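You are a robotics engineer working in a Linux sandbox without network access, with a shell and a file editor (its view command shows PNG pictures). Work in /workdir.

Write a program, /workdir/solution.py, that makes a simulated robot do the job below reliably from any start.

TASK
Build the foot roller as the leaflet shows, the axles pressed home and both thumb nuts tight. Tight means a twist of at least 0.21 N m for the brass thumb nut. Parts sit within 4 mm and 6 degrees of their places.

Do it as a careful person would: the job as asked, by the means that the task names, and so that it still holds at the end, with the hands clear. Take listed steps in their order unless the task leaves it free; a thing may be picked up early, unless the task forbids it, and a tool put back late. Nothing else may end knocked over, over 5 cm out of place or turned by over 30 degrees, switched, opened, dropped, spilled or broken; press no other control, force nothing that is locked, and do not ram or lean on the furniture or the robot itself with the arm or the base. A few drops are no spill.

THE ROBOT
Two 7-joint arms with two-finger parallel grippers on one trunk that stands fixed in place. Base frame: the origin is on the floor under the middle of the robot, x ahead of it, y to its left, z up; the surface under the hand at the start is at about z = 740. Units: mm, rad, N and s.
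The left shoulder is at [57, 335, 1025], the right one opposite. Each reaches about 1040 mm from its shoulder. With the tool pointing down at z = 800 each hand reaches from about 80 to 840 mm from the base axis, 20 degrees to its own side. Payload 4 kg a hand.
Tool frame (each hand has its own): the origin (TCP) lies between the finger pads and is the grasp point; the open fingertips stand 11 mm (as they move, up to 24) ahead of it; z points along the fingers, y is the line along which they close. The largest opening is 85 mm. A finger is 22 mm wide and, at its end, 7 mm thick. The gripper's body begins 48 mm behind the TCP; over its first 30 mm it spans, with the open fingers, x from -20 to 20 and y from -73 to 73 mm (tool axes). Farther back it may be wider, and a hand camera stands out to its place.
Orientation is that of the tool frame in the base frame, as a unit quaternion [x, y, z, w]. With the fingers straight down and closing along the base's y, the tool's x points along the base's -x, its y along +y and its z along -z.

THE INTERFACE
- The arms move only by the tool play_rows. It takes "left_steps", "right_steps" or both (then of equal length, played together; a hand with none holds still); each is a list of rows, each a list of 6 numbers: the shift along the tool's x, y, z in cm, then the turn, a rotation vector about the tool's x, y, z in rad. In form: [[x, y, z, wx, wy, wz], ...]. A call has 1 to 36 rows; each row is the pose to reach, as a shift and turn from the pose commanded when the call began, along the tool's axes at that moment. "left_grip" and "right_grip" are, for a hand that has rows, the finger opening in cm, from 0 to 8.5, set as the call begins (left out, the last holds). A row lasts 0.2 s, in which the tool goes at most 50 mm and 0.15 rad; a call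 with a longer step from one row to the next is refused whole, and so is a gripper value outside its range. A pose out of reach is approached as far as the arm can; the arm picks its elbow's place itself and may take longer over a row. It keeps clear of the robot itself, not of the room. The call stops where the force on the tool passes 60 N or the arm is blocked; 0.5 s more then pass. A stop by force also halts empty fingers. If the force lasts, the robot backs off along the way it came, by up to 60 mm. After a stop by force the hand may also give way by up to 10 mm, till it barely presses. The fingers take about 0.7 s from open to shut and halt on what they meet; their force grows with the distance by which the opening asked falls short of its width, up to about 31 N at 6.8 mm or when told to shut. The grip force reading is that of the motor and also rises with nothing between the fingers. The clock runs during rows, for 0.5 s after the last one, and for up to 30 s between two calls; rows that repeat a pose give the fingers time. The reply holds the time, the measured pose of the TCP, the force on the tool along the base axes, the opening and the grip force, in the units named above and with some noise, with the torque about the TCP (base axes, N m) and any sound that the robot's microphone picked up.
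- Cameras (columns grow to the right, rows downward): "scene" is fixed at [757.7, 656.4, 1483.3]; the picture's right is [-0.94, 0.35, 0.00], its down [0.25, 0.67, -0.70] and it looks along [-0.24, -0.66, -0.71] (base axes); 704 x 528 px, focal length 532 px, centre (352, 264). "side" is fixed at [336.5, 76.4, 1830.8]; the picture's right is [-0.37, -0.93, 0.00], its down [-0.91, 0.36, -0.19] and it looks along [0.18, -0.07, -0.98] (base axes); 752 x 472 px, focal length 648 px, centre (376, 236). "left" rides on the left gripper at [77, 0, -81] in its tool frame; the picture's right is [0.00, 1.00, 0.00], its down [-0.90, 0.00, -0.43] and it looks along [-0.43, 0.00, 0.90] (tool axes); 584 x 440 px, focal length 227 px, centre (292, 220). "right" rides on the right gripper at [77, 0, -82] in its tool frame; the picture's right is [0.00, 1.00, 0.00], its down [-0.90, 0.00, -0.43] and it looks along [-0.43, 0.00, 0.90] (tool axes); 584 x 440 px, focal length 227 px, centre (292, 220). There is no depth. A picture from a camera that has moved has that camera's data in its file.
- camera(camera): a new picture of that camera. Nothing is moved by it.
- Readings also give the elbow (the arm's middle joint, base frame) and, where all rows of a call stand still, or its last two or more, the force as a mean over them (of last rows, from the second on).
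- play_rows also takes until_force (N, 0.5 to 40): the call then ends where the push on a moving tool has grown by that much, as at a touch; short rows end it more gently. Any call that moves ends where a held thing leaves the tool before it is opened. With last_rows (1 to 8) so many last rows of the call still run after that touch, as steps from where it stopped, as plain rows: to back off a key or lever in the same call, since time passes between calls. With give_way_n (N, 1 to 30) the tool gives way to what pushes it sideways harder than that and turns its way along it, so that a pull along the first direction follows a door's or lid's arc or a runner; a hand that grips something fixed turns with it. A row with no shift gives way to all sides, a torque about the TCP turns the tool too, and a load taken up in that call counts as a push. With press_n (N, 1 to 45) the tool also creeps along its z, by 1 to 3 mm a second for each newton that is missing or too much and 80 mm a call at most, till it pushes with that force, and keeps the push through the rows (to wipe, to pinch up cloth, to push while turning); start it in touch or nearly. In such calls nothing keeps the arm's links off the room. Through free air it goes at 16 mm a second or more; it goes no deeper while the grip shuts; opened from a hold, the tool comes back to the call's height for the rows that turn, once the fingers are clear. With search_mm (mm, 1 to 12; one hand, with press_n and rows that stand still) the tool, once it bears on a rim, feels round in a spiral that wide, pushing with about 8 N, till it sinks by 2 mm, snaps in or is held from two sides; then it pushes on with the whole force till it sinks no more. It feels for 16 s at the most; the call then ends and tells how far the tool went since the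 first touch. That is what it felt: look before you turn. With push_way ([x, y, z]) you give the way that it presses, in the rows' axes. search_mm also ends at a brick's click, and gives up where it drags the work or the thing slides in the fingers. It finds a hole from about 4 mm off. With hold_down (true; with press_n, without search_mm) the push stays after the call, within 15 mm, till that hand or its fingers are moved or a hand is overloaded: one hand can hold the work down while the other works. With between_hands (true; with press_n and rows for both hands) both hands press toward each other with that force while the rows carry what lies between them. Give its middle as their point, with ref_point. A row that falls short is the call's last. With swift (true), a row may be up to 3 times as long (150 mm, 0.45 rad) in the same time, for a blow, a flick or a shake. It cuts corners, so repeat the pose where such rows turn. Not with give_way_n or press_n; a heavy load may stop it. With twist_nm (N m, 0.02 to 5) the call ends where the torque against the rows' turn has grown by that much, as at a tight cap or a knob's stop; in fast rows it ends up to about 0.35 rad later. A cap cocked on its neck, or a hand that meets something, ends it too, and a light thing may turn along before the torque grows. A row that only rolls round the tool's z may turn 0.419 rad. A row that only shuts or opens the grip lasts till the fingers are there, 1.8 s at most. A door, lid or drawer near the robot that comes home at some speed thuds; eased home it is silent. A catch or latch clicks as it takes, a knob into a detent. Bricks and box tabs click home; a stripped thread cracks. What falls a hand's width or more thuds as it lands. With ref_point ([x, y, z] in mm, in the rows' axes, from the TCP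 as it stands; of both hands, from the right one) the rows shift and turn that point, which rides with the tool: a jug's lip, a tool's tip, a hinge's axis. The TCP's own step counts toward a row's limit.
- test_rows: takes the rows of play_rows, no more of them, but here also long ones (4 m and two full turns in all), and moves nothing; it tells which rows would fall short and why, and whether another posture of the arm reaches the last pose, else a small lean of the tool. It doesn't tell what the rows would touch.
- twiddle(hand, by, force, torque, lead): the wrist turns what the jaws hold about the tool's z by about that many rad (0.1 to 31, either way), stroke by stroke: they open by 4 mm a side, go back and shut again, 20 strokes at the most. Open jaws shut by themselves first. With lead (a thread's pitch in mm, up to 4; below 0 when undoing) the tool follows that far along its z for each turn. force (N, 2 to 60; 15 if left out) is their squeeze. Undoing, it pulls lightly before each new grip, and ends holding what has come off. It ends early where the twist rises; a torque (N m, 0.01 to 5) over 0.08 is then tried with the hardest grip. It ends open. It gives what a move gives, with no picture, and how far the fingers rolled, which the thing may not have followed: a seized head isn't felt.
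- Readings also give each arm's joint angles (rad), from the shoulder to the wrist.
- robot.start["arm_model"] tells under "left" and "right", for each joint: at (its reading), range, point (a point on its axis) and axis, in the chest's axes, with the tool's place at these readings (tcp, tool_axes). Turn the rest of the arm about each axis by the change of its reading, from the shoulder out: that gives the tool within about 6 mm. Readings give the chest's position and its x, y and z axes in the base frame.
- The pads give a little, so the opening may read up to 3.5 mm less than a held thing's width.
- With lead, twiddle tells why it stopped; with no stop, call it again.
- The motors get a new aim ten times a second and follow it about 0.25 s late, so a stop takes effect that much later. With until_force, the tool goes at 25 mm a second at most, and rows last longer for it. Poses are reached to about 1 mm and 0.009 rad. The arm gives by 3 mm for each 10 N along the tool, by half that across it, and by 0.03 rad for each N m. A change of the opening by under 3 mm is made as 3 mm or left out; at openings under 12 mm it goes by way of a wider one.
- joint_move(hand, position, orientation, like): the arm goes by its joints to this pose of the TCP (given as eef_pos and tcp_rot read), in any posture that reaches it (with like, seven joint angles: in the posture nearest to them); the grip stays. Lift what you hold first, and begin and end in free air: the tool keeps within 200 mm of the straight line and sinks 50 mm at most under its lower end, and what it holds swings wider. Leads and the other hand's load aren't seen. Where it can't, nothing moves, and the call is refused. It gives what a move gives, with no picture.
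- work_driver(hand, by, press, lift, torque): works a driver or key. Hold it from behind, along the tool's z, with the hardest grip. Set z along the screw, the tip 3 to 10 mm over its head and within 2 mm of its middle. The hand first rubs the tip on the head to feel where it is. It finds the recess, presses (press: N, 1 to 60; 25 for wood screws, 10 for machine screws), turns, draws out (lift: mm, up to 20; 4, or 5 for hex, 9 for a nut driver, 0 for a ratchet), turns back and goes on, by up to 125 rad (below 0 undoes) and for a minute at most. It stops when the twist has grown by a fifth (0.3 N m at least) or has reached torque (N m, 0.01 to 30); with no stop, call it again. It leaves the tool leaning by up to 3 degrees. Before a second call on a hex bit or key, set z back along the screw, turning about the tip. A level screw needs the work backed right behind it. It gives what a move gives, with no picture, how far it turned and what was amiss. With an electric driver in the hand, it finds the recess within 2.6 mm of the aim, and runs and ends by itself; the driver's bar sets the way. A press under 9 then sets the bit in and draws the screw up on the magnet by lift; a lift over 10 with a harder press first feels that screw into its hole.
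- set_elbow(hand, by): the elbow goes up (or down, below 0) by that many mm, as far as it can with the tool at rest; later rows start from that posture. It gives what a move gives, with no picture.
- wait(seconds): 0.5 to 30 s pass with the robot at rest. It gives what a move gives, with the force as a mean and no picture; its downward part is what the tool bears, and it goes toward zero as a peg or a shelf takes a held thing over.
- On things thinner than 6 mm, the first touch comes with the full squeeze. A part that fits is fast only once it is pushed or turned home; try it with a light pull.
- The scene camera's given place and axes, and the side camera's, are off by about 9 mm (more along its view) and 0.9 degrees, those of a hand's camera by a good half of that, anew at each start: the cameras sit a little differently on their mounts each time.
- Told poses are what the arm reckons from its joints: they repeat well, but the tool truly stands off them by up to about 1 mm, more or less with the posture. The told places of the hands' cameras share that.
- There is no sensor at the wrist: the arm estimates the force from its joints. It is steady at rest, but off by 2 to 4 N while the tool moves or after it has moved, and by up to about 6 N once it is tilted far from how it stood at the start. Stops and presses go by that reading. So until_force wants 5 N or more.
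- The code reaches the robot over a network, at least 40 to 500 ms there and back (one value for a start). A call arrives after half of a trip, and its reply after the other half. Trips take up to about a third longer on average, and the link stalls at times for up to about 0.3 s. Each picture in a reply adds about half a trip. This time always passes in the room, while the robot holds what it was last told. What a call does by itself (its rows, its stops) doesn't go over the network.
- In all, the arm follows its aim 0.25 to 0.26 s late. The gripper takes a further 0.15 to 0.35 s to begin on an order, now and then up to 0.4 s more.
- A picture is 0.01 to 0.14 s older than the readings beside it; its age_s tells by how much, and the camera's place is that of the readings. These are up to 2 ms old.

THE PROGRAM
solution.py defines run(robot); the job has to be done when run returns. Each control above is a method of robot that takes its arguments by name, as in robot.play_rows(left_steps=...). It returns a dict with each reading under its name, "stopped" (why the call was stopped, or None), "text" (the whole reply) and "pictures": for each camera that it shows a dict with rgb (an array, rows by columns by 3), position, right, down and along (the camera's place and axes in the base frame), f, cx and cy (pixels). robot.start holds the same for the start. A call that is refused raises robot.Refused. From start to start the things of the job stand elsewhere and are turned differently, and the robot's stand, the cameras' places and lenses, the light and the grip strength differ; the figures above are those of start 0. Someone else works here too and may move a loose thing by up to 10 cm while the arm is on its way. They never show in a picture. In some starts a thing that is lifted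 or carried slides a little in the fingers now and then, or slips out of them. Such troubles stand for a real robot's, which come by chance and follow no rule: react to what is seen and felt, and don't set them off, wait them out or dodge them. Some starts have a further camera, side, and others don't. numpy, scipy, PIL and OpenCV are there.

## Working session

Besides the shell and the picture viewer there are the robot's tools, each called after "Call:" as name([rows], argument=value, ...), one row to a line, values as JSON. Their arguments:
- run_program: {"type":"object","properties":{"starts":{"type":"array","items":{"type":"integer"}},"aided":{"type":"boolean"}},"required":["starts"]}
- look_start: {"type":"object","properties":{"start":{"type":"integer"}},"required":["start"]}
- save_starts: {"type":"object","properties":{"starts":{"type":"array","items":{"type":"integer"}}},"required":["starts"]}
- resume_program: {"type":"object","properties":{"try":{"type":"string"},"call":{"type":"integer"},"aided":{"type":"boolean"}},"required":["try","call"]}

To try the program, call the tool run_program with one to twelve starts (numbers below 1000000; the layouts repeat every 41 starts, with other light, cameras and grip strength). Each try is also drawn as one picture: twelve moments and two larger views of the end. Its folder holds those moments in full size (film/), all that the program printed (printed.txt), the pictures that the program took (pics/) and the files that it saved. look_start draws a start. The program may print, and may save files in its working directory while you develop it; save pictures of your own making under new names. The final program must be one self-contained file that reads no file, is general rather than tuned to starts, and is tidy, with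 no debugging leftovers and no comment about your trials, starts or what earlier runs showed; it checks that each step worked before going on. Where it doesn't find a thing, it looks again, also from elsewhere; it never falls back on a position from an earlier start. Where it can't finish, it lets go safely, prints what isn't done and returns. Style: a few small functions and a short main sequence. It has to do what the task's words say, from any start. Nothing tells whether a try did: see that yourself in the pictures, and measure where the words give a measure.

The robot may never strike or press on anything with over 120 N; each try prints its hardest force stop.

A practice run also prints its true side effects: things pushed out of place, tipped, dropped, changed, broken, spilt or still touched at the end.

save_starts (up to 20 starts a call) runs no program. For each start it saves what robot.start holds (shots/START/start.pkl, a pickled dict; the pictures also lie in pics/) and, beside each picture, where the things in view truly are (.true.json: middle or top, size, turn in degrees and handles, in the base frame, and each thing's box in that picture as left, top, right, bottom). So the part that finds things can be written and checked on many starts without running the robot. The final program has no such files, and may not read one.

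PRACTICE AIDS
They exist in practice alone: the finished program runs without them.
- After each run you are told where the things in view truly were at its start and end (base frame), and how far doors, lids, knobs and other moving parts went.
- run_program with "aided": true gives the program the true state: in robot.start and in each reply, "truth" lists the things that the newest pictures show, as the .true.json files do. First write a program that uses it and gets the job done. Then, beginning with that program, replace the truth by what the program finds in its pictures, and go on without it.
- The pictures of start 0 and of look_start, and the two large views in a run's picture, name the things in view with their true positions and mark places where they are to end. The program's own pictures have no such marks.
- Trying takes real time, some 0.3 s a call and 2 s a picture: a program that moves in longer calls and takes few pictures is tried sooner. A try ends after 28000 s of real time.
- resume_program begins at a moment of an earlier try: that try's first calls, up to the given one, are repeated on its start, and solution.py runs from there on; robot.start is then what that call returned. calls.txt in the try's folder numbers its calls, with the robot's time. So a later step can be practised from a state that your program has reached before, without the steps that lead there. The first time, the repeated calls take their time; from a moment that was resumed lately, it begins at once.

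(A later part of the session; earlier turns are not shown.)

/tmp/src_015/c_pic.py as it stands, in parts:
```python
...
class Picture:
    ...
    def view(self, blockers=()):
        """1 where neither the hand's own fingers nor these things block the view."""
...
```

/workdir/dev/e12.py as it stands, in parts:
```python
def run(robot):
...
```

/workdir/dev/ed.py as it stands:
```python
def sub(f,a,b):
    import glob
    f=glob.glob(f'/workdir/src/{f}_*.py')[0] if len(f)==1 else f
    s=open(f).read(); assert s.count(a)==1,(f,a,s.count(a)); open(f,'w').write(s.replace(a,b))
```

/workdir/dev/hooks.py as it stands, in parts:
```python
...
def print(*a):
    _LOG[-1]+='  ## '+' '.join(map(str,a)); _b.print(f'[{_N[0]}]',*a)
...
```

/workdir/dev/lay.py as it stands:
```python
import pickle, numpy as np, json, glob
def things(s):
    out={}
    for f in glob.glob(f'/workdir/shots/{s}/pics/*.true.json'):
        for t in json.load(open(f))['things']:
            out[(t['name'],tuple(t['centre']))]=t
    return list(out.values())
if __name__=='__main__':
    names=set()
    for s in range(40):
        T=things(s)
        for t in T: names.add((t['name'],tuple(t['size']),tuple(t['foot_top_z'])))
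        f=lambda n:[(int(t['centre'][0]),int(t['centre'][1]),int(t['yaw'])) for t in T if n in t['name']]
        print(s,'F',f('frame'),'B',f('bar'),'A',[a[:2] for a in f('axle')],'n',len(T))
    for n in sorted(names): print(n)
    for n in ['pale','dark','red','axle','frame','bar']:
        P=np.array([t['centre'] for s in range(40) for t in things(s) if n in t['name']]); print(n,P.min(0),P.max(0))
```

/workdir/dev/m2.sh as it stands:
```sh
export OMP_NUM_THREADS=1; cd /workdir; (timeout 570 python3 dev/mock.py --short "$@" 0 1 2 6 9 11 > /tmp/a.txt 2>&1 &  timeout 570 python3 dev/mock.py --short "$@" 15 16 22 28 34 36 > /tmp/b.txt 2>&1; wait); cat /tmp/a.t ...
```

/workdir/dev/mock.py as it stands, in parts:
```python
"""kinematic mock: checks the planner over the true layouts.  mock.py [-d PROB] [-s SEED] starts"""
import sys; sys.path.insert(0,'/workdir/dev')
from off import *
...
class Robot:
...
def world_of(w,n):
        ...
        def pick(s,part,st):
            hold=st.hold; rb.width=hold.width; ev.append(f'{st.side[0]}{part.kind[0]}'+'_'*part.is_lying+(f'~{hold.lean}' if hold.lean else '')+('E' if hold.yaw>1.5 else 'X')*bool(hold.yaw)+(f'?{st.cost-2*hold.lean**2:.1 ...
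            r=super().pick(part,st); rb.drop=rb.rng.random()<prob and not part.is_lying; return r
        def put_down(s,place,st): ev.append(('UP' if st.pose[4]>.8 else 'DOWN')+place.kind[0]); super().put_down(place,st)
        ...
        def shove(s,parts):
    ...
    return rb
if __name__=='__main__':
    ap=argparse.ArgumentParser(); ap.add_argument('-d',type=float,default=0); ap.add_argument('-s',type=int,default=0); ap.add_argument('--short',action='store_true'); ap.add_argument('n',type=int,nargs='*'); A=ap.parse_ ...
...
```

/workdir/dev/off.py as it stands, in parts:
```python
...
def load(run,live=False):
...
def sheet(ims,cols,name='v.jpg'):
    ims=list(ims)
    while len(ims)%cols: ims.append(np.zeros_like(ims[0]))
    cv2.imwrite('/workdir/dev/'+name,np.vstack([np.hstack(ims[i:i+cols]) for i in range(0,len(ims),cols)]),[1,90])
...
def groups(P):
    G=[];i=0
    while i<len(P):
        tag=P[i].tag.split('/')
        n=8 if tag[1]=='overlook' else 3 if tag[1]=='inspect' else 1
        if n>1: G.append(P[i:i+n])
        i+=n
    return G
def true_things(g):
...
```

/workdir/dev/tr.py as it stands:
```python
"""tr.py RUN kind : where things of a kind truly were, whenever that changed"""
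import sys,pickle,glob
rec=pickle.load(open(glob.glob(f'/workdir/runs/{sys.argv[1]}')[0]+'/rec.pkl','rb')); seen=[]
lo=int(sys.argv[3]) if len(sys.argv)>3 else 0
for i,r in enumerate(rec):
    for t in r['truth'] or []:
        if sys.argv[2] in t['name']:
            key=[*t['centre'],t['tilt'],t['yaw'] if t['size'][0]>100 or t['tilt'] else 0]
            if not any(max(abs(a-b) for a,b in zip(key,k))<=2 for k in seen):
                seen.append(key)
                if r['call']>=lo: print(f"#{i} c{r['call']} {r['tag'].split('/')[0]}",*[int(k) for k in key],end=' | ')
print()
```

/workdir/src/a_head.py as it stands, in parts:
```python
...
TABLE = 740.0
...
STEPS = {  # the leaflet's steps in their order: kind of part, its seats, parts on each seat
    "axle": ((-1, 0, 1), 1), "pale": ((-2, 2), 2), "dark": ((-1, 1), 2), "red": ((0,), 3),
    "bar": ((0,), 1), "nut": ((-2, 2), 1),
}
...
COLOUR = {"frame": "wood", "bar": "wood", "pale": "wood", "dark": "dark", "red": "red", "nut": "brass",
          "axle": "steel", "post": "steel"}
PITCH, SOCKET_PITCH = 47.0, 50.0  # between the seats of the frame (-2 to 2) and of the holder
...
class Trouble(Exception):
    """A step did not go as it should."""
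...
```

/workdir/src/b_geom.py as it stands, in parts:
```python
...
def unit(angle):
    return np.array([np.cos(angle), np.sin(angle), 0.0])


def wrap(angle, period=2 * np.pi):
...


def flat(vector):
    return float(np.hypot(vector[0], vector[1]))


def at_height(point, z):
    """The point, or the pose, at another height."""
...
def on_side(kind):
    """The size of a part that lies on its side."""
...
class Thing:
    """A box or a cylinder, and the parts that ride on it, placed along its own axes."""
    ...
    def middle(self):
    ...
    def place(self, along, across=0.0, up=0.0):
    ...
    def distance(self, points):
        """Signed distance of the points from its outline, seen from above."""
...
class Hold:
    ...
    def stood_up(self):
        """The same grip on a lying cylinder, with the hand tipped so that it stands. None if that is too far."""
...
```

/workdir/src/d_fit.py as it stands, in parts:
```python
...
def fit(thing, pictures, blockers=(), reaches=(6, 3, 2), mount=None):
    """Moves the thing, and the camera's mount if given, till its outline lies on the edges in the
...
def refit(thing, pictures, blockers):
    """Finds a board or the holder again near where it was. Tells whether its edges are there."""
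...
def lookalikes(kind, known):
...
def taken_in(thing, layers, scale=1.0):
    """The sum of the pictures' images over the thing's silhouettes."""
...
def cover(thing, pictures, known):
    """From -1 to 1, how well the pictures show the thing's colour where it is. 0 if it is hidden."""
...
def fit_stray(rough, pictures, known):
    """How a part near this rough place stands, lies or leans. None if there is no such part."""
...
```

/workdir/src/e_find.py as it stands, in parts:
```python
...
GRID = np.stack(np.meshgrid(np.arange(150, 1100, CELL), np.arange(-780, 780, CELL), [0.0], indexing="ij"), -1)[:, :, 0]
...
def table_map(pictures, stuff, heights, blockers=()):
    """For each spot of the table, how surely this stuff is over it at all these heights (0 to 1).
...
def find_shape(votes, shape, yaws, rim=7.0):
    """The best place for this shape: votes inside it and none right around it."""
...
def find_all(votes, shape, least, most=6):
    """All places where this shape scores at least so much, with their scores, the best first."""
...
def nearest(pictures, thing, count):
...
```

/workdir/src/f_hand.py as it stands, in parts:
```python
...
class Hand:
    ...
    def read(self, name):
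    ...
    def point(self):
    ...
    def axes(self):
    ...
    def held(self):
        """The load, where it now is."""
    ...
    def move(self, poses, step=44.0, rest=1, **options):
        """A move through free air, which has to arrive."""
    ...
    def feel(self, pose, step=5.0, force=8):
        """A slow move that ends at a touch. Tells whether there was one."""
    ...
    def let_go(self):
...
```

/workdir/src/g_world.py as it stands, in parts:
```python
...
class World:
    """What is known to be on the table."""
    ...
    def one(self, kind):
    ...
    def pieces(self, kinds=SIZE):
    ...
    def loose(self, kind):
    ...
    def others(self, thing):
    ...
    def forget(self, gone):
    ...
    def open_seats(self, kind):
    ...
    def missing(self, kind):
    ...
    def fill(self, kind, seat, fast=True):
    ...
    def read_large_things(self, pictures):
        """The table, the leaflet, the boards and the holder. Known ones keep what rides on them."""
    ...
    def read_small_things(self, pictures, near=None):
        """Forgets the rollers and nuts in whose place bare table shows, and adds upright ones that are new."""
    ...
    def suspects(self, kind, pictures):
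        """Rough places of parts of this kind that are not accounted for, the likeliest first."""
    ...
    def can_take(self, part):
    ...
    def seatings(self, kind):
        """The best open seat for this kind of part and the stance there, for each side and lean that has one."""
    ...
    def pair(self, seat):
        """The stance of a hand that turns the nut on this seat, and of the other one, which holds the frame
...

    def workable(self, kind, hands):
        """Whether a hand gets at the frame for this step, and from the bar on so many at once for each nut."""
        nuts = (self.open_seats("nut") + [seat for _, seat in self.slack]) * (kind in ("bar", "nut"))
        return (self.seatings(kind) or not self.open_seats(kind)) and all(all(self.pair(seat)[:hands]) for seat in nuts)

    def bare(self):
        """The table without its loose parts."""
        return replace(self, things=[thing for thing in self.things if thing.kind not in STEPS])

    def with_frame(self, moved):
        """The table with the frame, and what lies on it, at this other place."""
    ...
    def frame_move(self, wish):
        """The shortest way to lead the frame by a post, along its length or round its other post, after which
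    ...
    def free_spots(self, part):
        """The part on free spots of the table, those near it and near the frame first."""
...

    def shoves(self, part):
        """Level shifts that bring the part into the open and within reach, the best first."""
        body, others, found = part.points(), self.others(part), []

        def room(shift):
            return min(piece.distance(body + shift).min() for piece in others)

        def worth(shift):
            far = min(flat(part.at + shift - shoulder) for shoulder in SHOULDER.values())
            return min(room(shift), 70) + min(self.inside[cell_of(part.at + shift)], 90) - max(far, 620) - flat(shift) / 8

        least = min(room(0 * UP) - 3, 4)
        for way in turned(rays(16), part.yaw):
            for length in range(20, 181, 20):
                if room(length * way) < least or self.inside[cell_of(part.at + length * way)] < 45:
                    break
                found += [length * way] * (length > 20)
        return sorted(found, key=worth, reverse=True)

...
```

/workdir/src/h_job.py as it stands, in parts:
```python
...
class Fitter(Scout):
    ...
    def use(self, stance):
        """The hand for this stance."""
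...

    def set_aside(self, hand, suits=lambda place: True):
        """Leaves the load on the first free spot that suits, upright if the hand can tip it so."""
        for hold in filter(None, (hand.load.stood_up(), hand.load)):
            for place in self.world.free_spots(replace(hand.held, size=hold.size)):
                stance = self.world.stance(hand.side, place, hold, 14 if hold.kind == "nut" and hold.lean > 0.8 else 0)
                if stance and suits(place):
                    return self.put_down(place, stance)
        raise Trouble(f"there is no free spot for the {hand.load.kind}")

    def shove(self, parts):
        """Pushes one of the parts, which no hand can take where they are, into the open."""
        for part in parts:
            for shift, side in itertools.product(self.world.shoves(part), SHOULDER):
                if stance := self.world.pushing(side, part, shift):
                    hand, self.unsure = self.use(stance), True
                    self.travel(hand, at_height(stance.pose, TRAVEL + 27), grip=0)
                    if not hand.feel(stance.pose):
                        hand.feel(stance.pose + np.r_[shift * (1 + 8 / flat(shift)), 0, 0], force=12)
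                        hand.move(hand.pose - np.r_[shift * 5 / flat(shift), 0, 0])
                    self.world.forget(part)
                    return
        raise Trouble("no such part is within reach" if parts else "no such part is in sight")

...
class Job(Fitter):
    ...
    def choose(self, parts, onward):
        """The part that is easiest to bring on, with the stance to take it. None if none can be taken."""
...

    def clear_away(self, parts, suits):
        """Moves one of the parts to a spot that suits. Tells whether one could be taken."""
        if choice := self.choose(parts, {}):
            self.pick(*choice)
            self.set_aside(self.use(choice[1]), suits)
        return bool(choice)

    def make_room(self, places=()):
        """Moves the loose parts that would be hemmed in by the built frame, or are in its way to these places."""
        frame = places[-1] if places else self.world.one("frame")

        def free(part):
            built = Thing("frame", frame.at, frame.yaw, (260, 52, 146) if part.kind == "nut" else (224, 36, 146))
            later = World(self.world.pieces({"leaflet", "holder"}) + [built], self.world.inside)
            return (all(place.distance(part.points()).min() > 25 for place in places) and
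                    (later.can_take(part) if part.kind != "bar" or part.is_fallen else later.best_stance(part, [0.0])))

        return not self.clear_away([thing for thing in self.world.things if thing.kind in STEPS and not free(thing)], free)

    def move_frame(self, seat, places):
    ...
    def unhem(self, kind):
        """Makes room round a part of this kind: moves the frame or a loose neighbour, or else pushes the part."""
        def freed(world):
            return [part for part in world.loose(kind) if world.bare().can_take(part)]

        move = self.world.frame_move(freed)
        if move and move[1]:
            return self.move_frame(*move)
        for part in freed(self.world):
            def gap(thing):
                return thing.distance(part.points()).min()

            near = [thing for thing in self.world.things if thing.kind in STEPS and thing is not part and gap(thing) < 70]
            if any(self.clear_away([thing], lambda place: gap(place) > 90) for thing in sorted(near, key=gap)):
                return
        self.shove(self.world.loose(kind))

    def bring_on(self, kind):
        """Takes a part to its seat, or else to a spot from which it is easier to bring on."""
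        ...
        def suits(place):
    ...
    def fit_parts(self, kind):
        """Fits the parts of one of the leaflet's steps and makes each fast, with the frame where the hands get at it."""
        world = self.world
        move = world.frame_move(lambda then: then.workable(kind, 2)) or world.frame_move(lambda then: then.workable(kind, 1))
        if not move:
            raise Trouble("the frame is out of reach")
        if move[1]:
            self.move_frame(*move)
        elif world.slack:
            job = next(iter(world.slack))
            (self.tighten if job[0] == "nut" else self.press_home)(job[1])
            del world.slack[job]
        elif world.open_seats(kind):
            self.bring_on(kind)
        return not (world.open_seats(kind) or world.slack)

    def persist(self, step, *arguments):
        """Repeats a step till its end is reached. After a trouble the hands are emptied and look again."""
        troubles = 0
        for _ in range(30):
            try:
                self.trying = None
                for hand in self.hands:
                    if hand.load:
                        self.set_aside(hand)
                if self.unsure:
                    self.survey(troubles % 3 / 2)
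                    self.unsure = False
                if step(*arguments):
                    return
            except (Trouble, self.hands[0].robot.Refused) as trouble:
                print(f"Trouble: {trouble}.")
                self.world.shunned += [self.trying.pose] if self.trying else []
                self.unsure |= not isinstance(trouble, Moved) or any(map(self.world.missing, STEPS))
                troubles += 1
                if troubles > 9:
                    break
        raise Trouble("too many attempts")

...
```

```bash
cd /workdir && cat > dev/t23.py <<'E'
import sys; sys.path.insert(0,'/workdir/dev')
from mock import *
def plan(w,extra=()):
    im=np.full((*GRID.shape[:2],3),90,np.uint8); im[w.inside>0]=(200,170,140)
    C={'frame':(60,140,220),'bar':(90,180,255),'pale':(120,200,255),'dark':(40,40,80),'red':(0,0,255),'nut':(0,200,200),'axle':(255,255,255),'post':(255,255,255),'holder':(60,60,60),'socket':(0,0,0),'leaflet':(230,230,230)}
    for t in w.pieces()+list(extra): im[t.distance(GRID)<0]=C[t.kind]
    return np.ascontiguousarray(im[::-1,::-1])
if __name__=='__main__':
    ims=[]
    for n in (28,38,1):
        w=World(); world_of(w,n); ims.append(plan(w))
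    sheet(ims,3)
    w=World(); world_of(w,28); w=w.bare(); f=w.one('frame')
    for seat in(-2,2):
      for turn in(0,.09,-.09):
        o=[]
        for steps in range(1,14):
            yaw,arm=f.yaw+turn*steps,seat*(PITCH+(0 if turn else 10*steps)); v=w.with_frame(replace(f,at=f.place(-seat*PITCH)+arm*unit(yaw),yaw=yaw))
            o.append(''.join(str(sum(map(bool,v.pair(s)))) for s in(-2,2)))
        print(seat,turn,*o)
E
OMP_NUM_THREADS=1 python3 dev/t23.py
```

```text
-2 0 12 12 12 12 12 11 21 21 21 21 21 21 01
-2 0.09 12 12 11 11 21 21 21 21 21 21 21 21 21
-2 -0.09 12 12 12 12 12 12 12 12 12 12 12 12 12
2 0 10 10 10 10 10 10 10 10 10 00 00 00 00
2 0.09 12 12 12 12 11 21 21 21 21 21 21 21 22
2 -0.09 12 12 12 12 12 12 12 12 12 12 12 12 12
```

View /workdir/dev/v.jpg

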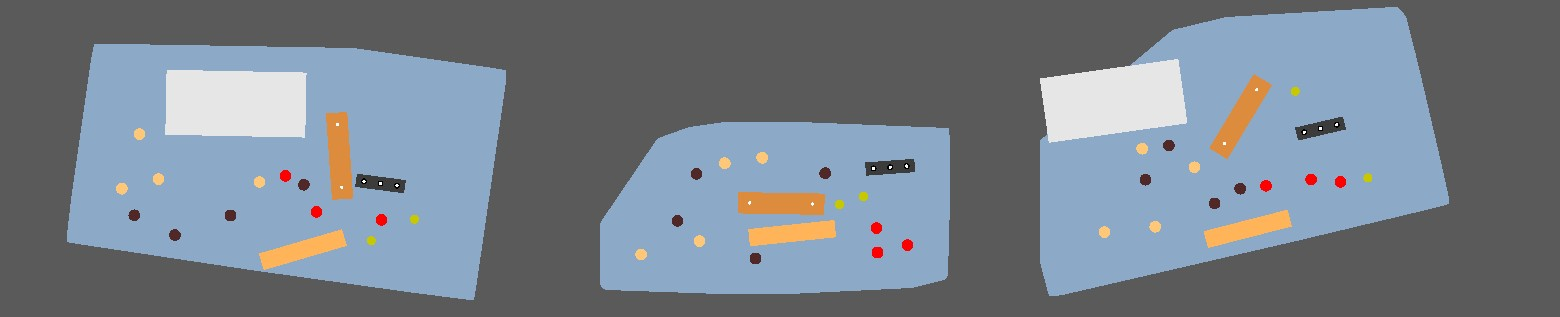

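```bash
cd /workdir && cat > /tmp/p6.py <<'E'
import sys,re; sys.path.insert(0,'/workdir/dev')
from ed import sub
def cut(f,a,b,new):
    import glob
    f=glob.glob(f'/workdir/src/{f}_*.py')[0]; s=open(f).read(); i=s.index(a); open(f,'w').write(s[:i]+new+s[s.index(b,i):])
open('/workdir/dev/ed.py','a').write('''def cut(f,a,b,new):
    import glob
    f=glob.glob(f'/workdir/src/{f}_*.py')[0]; s=open(f).read(); i=s.index(a); open(f,'w').write(s[:i]+new+(s[s.index(b,i):] if b else ''))
''')
cut('g','    def workable(self','    def bare(self','''    def workable(self, kind, now, later):
        """Whether a hand gets at the frame for this step, and from the bar on so many at once for a nut
        that is on its stud now and for those to come later."""
        nuts = [(seat, now) for _, seat in self.slack] + [(seat, later) for seat in self.open_seats("nut")]
        return ((self.slack or self.seatings(kind))
                and (kind not in ("bar", "nut") or all(all(self.pair(seat)[:hands]) for seat, hands in nuts)))

''')
sub('g','''    def shoves(self''','''    def spot(self, side, hold, part, suits=lambda place: True):
        """The first free spot that suits a part in this hold, upright if the hand can tip it so, and the stance there."""
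        for way in filter(None, (hold.stood_up(), hold)):
            for place in self.free_spots(replace(part, size=way.size)):
                stance = self.stance(side, place, way, 14 if way.kind == "nut" and way.lean > 0.8 else 0)
                if stance and suits(place):
                    return place, stance

    def shoves(self''')
cut('h','    def set_aside(self','    def shove(self','''    def set_aside(self, hand, suits=lambda place: True):
        """Leaves the load on a free spot, if possible one that suits."""
        spot = self.world.spot(hand.side, hand.load, hand.held, suits) or self.world.spot(hand.side, hand.load, hand.held)
        if not spot:
            raise Trouble(f"there is no free spot for the {hand.load.kind}")
        self.put_down(*spot)

''')
cut('h','    def clear_away(self','    def make_room(self','''    def clear_away(self, parts, suits):
        """Moves the first of the parts that can be brought to a spot that suits. Tells whether there was one."""
        for part, stance in filter(None, (self.choose([part], {}) for part in parts)):
            if self.world.spot(stance.side, stance.hold, part, suits):
                self.pick(part, stance)
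                self.set_aside(self.use(stance), suits)
                return True
        return False

''')
sub('h','''            if any(self.clear_away([thing], lambda place: gap(place) > 90) for thing in sorted(near, key=gap)):''','''            if self.clear_away(sorted(near, key=gap), lambda place: gap(place) > 90):''')
cut('h','        move = world.frame_move(lambda then: then.workable(kind, 2))','    def persist','''        if not (world.open_seats(kind) or world.slack):
            return True
        moves = (world.frame_move(lambda then: then.workable(kind, *hands)) for hands in ((2, 2), (2, 1), (2, 0), (1, 0)))
        if not (move := next(filter(None, moves), None)):
            raise Trouble("the frame is out of reach")
        if move[1]:
            self.move_frame(*move)
        elif world.slack:
            job = next(iter(world.slack))
            (self.tighten if job[0] == "nut" else self.press_home)(job[1])
            del world.slack[job]
        else:
            self.bring_on(kind)
        return not (world.open_seats(kind) or world.slack)

''')
E
python3 /tmp/p6.py; export OMP_NUM_THREADS=1; python3 dev/mock.py --short 28 38 1 & python3 dev/mock.py --short 2 30 17; wait
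```

```text
2 cpu15 sim1068 n323 DOWNn DRAG74 SWING0.2 Tr(0.75,3.0) rn?3.1 Tr(0.75,3.0)  
28 cpu18 sim1091 n332 rp~0.75v18!1.3 DOWNd DRAG154 Tr(0.75,2.8) DRAG54 Tr(0.75,1.9)  
30 cpu14 sim1047 n315 DOWNn DOWNn DRAG254 Tr(0.6,1.5) Tr(0.75,3.2)  
38 cpu16 sim1015 n305 rb~-0.3?2.9 DOWNb Tl(-0.45,0.5) DOWNn Tr(-0.45,0.5)  
1 cpu10 sim1096 n334 la~0.75!2.2 DRAG134 SWING0.2 DOWNn Tl(0.75,2.8) DOWNn Tl(0.75,5.6)  
17 cpu17 sim1025 n307 DOWNb SWING0.2 Tr(-0.45,0.6) Tl(-0.45,0.6)  
```

```bash
cd /workdir && bash dev/m2.sh -d 0.3 -s 1 | sed -E 's/ T[lr]\([^)A]*\)//g; s/ [lr][a-z]_(\?[0-9.]+)? UP[a-z]/ ./g' | cut -c1-420
```

```text
0 cpu23 sim1434 n466 . lp_ DOWNp . ld_~-0.6 UPd rb?2.1 DOWNb rb!3.0  
1 cpu16 sim1560 n512 ra_~-0.6?1.9 UPa lp_ DOWNp . lp_~-0.3X?3.0 DOWNp . DRAG134 SWING0.2 lb?2.1 DOWNb lb!3.0 DOWNn DOWNn  
2 cpu24 sim1625 n541 rp_~0.45X?5.0 DOWNp . ld~0.6v72!2.2 . rr_E DOWNr rr_~-0.6?1.3 UPr rr_~-0.3E DOWNr . DOWNn DRAG74 SWING0.2 rn?3.1  ['farr[847. -94. 994.]', 'farr[847. -94. 994.]']
6 cpu26 sim1743 n585 . . ld_ DOWNd . . DOWNn lr_~-0.3X?4.3 DOWNr . lb!3.1  
9 cpu430 sim407 n164 ['no such part is within reach.', ', 'bar[427. -49.]y1.5 red53 pale58', 'axle[ 506. -350.]y1.1 frame-32 axle-2'] 
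11 cpu32 sim1773 n591 ra_~-0.3?2.7 DOWNa . . lp_E DOWNp . . . . . rb!3.0  
15 cpu29 sim1540 n502 DOWNb . . rr_~-0.3X?3.5 DOWNr . . lr_ DOWNr . rn?3.0  
16 cpu499 sim422 n167 ['no such part is within reach.', ', 'bar[483. -42.]y-1.5 nut38 frame62', 'axle[528. 283.]y1.3 frame-31 axle-2'] 
```

```bash
cd /workdir && cat > /tmp/p7.py <<'E'
import sys,re; sys.path.insert(0,'/workdir/dev')
from ed import sub,cut
sub('e','''def find_shape(votes, shape, yaws, rim=7.0):
    """The best place for this shape: votes inside it and none right around it."""''','''def find_shape(votes, shape, yaws, area=True, rim=7.0):
    """The best place in the area for this shape: votes inside it and none right around it."""''')
sub('e','''        score = cv2.filter2D(votes, -1, (inside''','''        score = area * cv2.filter2D(votes, -1, (inside''')
sub('e','def find_all(votes, shape, least, most=6):','def find_all(votes, shape, least, most=6, area=True):')
sub('e','np.arange(0, np.pi, 0.045))','np.arange(0, np.pi, 0.045), area)')
sub('g','''blockers + found) * (self.inside > 0)
            found += [holder for _, holder in find_all(votes, Thing("holder", np.zeros(3)), 0.35, 1)]''','''blockers + found)
            found += [holder for _, holder in find_all(votes, Thing("holder", np.zeros(3)), 0.35, 1, self.inside > 20)]''')
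sub('g','find_all(votes * area, Thing(kind, np.zeros(3)), 0.45)','find_all(votes, Thing(kind, np.zeros(3)), 0.45, area=area)')
cut('g','    def suspects(self','    # ---- room for','''    def suspects(self, kind, pictures):
        """Rough places of parts of this kind that are not accounted for, the likeliest first."""
        shape, found = Thing(kind, np.zeros(3), size=on_side(kind) if kind == "axle" else None), []
        for level in [TABLE] + [piece.top for piece in self.pieces({"frame"}) if not piece.is_round]:
            votes = table_map(pictures, COLOUR[kind], [level - TABLE + min(shape.size) / 2], lookalikes(kind, self.pieces()))
            area = self.inside > 5 if level == TABLE else self.one("frame").distance(GRID) < 0
            found += [(score, replace(spot, at=at_height(spot.at, level))) for score, spot in find_all(votes, shape, 0.15, 3, area)]
        return [spot for _, spot in sorted(found, key=lambda pair: -pair[0])]

''')
sub('d','''    area = taken_in(part, [(picture, picture.view()) for picture in pictures])
    return part if score > 0.25 * area and cover(part, pictures, known) > 0.4 else None
''','''        if part.is_fallen or not refit(part, pictures, known):
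            part.pitch += 1e-3
    area = taken_in(part, [(picture, picture.view()) for picture in pictures])
    stands_out = taken_in(part, layers, 1.8) < score
    return part if score > 0.25 * area and stands_out and cover(part, pictures, known) > 0.4 else None
''')
sub('h','''        world.read_small_things(pictures)
        for kind in''','''        world.read_small_things(pictures)
        for bar in world.loose("bar"):
            if not refit(bar, nearest(pictures, bar, 3), world.others(bar)):
                world.forget(bar)
        for kind in''')
sub('h','''        self.world.things.append(replace(place, at=at_height(hand.held.at, TABLE)))
        hand.let_go()
''','''        self.world.things.append(replace(place, at=at_height(hand.held.at, TABLE)))
        hand.let_go()
        if place.kind == "bar" and place.is_lying:  # on its edge: a finger tips it over
            hand.move(at_height(hand.pose, hand.point[2] + 28), rest=4, grip=85)
            hand.feel(hand.pose + np.r_[55 * hand.axes[:, 1], 0, 0])
''')
sub('h','self.unsure |= bool(hold.yaw)','self.unsure |= bool(hold.yaw or part.pitch)')
E
python3 /tmp/p7.py; cat dev/t16.py dev/t17.py
```

```text
import sys; sys.path.insert(0,'/workdir/dev')
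from off import *
import collections
def groups(P):
    G=[];i=0
    while i<len(P):
        tag=P[i].tag.split('/')
        n=8 if tag[1]=='overlook' else 3 if tag[1]=='inspect' else 1
        if n>1 or tag[0]=='pick' and P[i].tcp[2]>920: G.append(P[i:i+n])
        i+=n
    return G
def bore_score(thing,picture,shifts):
    radius, chamfer = (3.1, 0.5) if thing.kind == "nut" else (5.8, 1.4)
    middles, shade = at_height(thing.at, thing.top - chamfer) + shifts, np.log(picture.rgb[..., 0] + 15)
    score = sum(np.sign(off) * picture.sample(shade, middles[:, None] + (radius + off) * rays(24)).mean(1) for off in (-1.8, -0.6, 0.6, 1.8)) / 2
    return score.max()
S=collections.defaultdict(list)
for run in sys.argv[1:]:
    P,m=load(run,True)
    for G in groups(P):
        T={(t['name'],*t['centre']):t for p in G for t in p.truth}.values()
        known=[Thing(NAME[t['name']],[*t['centre'][:2],t['centre'][2]-SIZE[NAME[t['name']]][2]/2 if 'frame' not in t['name'] else TABLE],np.radians(t['yaw'])) for t in T]
        for t,k in zip(T,known):
            if k.kind in ROLLERS and t['centre'][2]<770:
                pics=nearest(G,k,3); oth=[o for o in known if o is not k and np.linalg.norm(o.at-k.at)>8]
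                if len(G)<8 and flat(pics[0].tcp-k.at)>170: continue
                k.at[2]=TABLE
                L=[(p,evidence(k,p,oth)) for p in pics]
                up=fit_shape(k,L,2)[0]; ly=max(fit_shape(Thing(k.kind,k.at,a,on_side(k.kind)),L)[0] for a in np.arange(4)*np.pi/4)
                if up>20: S[k.kind,len(G),t['tilt']>45].append((ly/up,max(bore_score(k,p,around(9)) for p in pics)))
for k in sorted(S):
    a=np.array(S[k]); print(k,len(a),'ratio',np.percentile(a[:,0],[0,50,95,100]),'bore',np.percentile(a[:,1],[0,5,50,100]))
import sys; sys.path.insert(0,'/workdir/dev')
from off import *
import collections, off
P,m=load('014_start1',True); G=groups(P); w=World(); w.read_large_things(G[0])
lf=off.looks_fallen
def lf2(t,p,k):
    r=lf(t,p,k)
    if r: print('fallen?',t.kind,t.at)
    return r
off.looks_fallen=lf2
w.read_small_things(G[0]); print([n.at for n in w.loose('nut')],[(s.at) for s in w.suspects('nut',G[0])])
S=collections.defaultdict(list)
for run in ('014_start0','014_start1','014_start6'):
    P,m=load(run,True); G=groups(P)
    for g in G:
        if len(g)==8:
            T=true_things(g); fr=[t for t in T if t.kind=='frame'][0]; known=[q for t in T for q in t.pieces()]
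            for kind in ROLLERS:
              for s in STEPS[kind][0]:
                for n in range(STEPS[kind][1]):
                    z=758+n*SIZE[kind][2]
                    pl=Thing(kind,at_height(fr.place(s*PITCH),z))
                    on=[k for k in known if k.kind==kind and flat(k.at-pl.at)<8]
                    if len(on) not in(n,n+1): continue
                    S[kind,n,len(on)>n].append(round(cover(pl,g,[k for k in known if k not in on or k.at[2]<z-8]),2))
for k in sorted(S): print(k,min(S[k]),max(S[k]),len(S[k]))
```

```bash
cd /workdir && python3 - <<'E'
import sys; sys.path.insert(0,'/workdir/dev')
from ed import sub
sub('d','taken_in(part, layers, 1.8) < score','taken_in(part, layers, 1.8) < 1.2 * score')
E
cat > dev/t24.py <<'E'
"""t24.py RUN[:first pic] ... : replays the survey at/after that picture offline"""
import sys; sys.path.insert(0,'/workdir/dev')
from off import *
def desc(t): return f"{t.kind}{t.middle.round().astype(int)}y{np.degrees(wrap(t.yaw,np.pi)):.0f}{'L'*t.is_lying}"+(f"p{t.pitch:.2f}" if t.pitch else '')
def replay(run,firsts,quiet=False):
  P,m=load(run,True); G=groups(P); S=[g for g in G if len(g)==8]
  for first in firsts:
    w=World(); w.read_large_things(S[0]); g=next(g for g in S if g[0].index>=first)
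    if first:
        T=true_things(g); fr=[t for t in T if t.kind=='frame'][0]; f=w.one('frame'); f.at,f.yaw=fr.at,f.yaw+wrap(fr.yaw-f.yaw,np.pi)
        for t in T:
            for s in STEPS.get(t.kind,[[]])[0]:
                if flat(t.at-f.place(s*PITCH))<5 and t.raw['tilt']%180<10: w.fill(t.kind,s)
        h=w.one('holder'); h.parts=[q for q in h.parts if q.kind!='axle' or any(t.kind=='axle' and flat(t.at-h.place(*q.at))<8 for t in T)]
    w.read_large_things(g); w.read_small_things(g); out=[]
    for bar in w.loose('bar'):
        b=replace(bar); mm=fit(b,nearest(g,bar,3),w.others(bar),(4,2,2)); out.append(f'bar{mm[0]/mm[1]:.2f}')
        if not refit(bar,nearest(g,bar,3),w.others(bar)): w.forget(bar)
    for kind in filter(w.missing,STEPS):
        out.append(f'MISS {kind}:')
        for r in w.suspects(kind,g):
            if not w.missing(kind): break
            c=[q for q in G if len(q)==3 and q[0].index>g[0].index and flat((q[0].tcp+q[2].tcp)/2-r.at)<90]
            close=c[0] if c else nearest(g,r,3); w.read_small_things(close,r.at)
            part=w.missing(kind) and fit_stray(r,close,w.pieces()); out.append(f"{r.at.astype(int)}{'c' if c else ''}->{part and desc(part)}")
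            if part: w.things.append(part); out.append(f'take={w.can_take(part)}')
    odd=[f"{t.kind}{t.raw['centre']}t{t.raw['tilt']}" for t in true_things(g) if 3<t.raw['tilt']<177]
    if not quiet: print(run[4:],first,*out,*odd and ['TRUE']+odd,flush=True)
  return w,g,G
if __name__=='__main__':
  for a in sys.argv[1:]:
    run,*f=a.split(':'); replay(run,list(map(int,f)) or [0])
E
export OMP_NUM_THREADS=1; for s in 2 8 11; do python3 dev/tr.py 015_start$s bar 30 | rev | cut -c1-110 | rev; done; python3 dev/t24.py 015_start4:21 015_start9:24 015_start10:21 015_start12:18 015_start5:72 & python3 dev/t24.py 015_start{2,3,4,5,6,7,8,9,10,11,12,13} 014_start{0,1} | tr '\n' '|'; wait
```

```text
start4 21 bar1.00 MISS axle: [426 672 740]->None [588 672 740]->None [ 936 -555  740]->axle[ 610 -288 1108]y58Lp0.90 take=True
start9 24 bar1.00 MISS axle: [ 627 -294  740]->axle[ 606 -315  753]y45Lp-0.05 take=True TRUE axle[607.0, -313.0, 749.0]t93
start10 21 bar1.00 MISS axle: [ 675 -174  758]c->axle[ 675 -174  763]y-3Lp0.00 take=False TRUE axle[676.0, -174.0, 763.0]t90
start12 18 bar1.00 MISS axle: [687 -96 740]c->axle[687 -98 745]y72Lp0.00 take=True TRUE axle[686.0, -99.0, 745.0]t90
start5 72 bar0.92 MISS red: [654 -36 740]c->red[646 -37 757]y34Lp0.00 take=False TRUE red[648.0, -36.0, 757.0]t90
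start2 0 bar1.00|start3 0 bar1.00|start4 0 bar1.00|start5 0 bar0.92|start6 0 bar1.00|start7 0 bar1.00|start8 0 bar1.00|start9 0 bar1.00|start10 0 bar1.00|start11 0 bar1.00|start12 0 bar1.00|start13 0 bar1.00|start0 0 bar0.98|start1 0 bar1.00|bash: rev: command not found
bash: rev: command not found
Exception ignored on flushing sys.stdout:
BrokenPipeError: [Errno 32] Broken pipe
bash: rev: command not found
bash: rev: command not found
Exception ignored on flushing sys.stdout:
BrokenPipeError: [Errno 32] Broken pipe
bash: rev: command not found
bash: rev: command not found
Exception ignored on flushing sys.stdout:
BrokenPipeError: [Errno 32] Broken pipe
```

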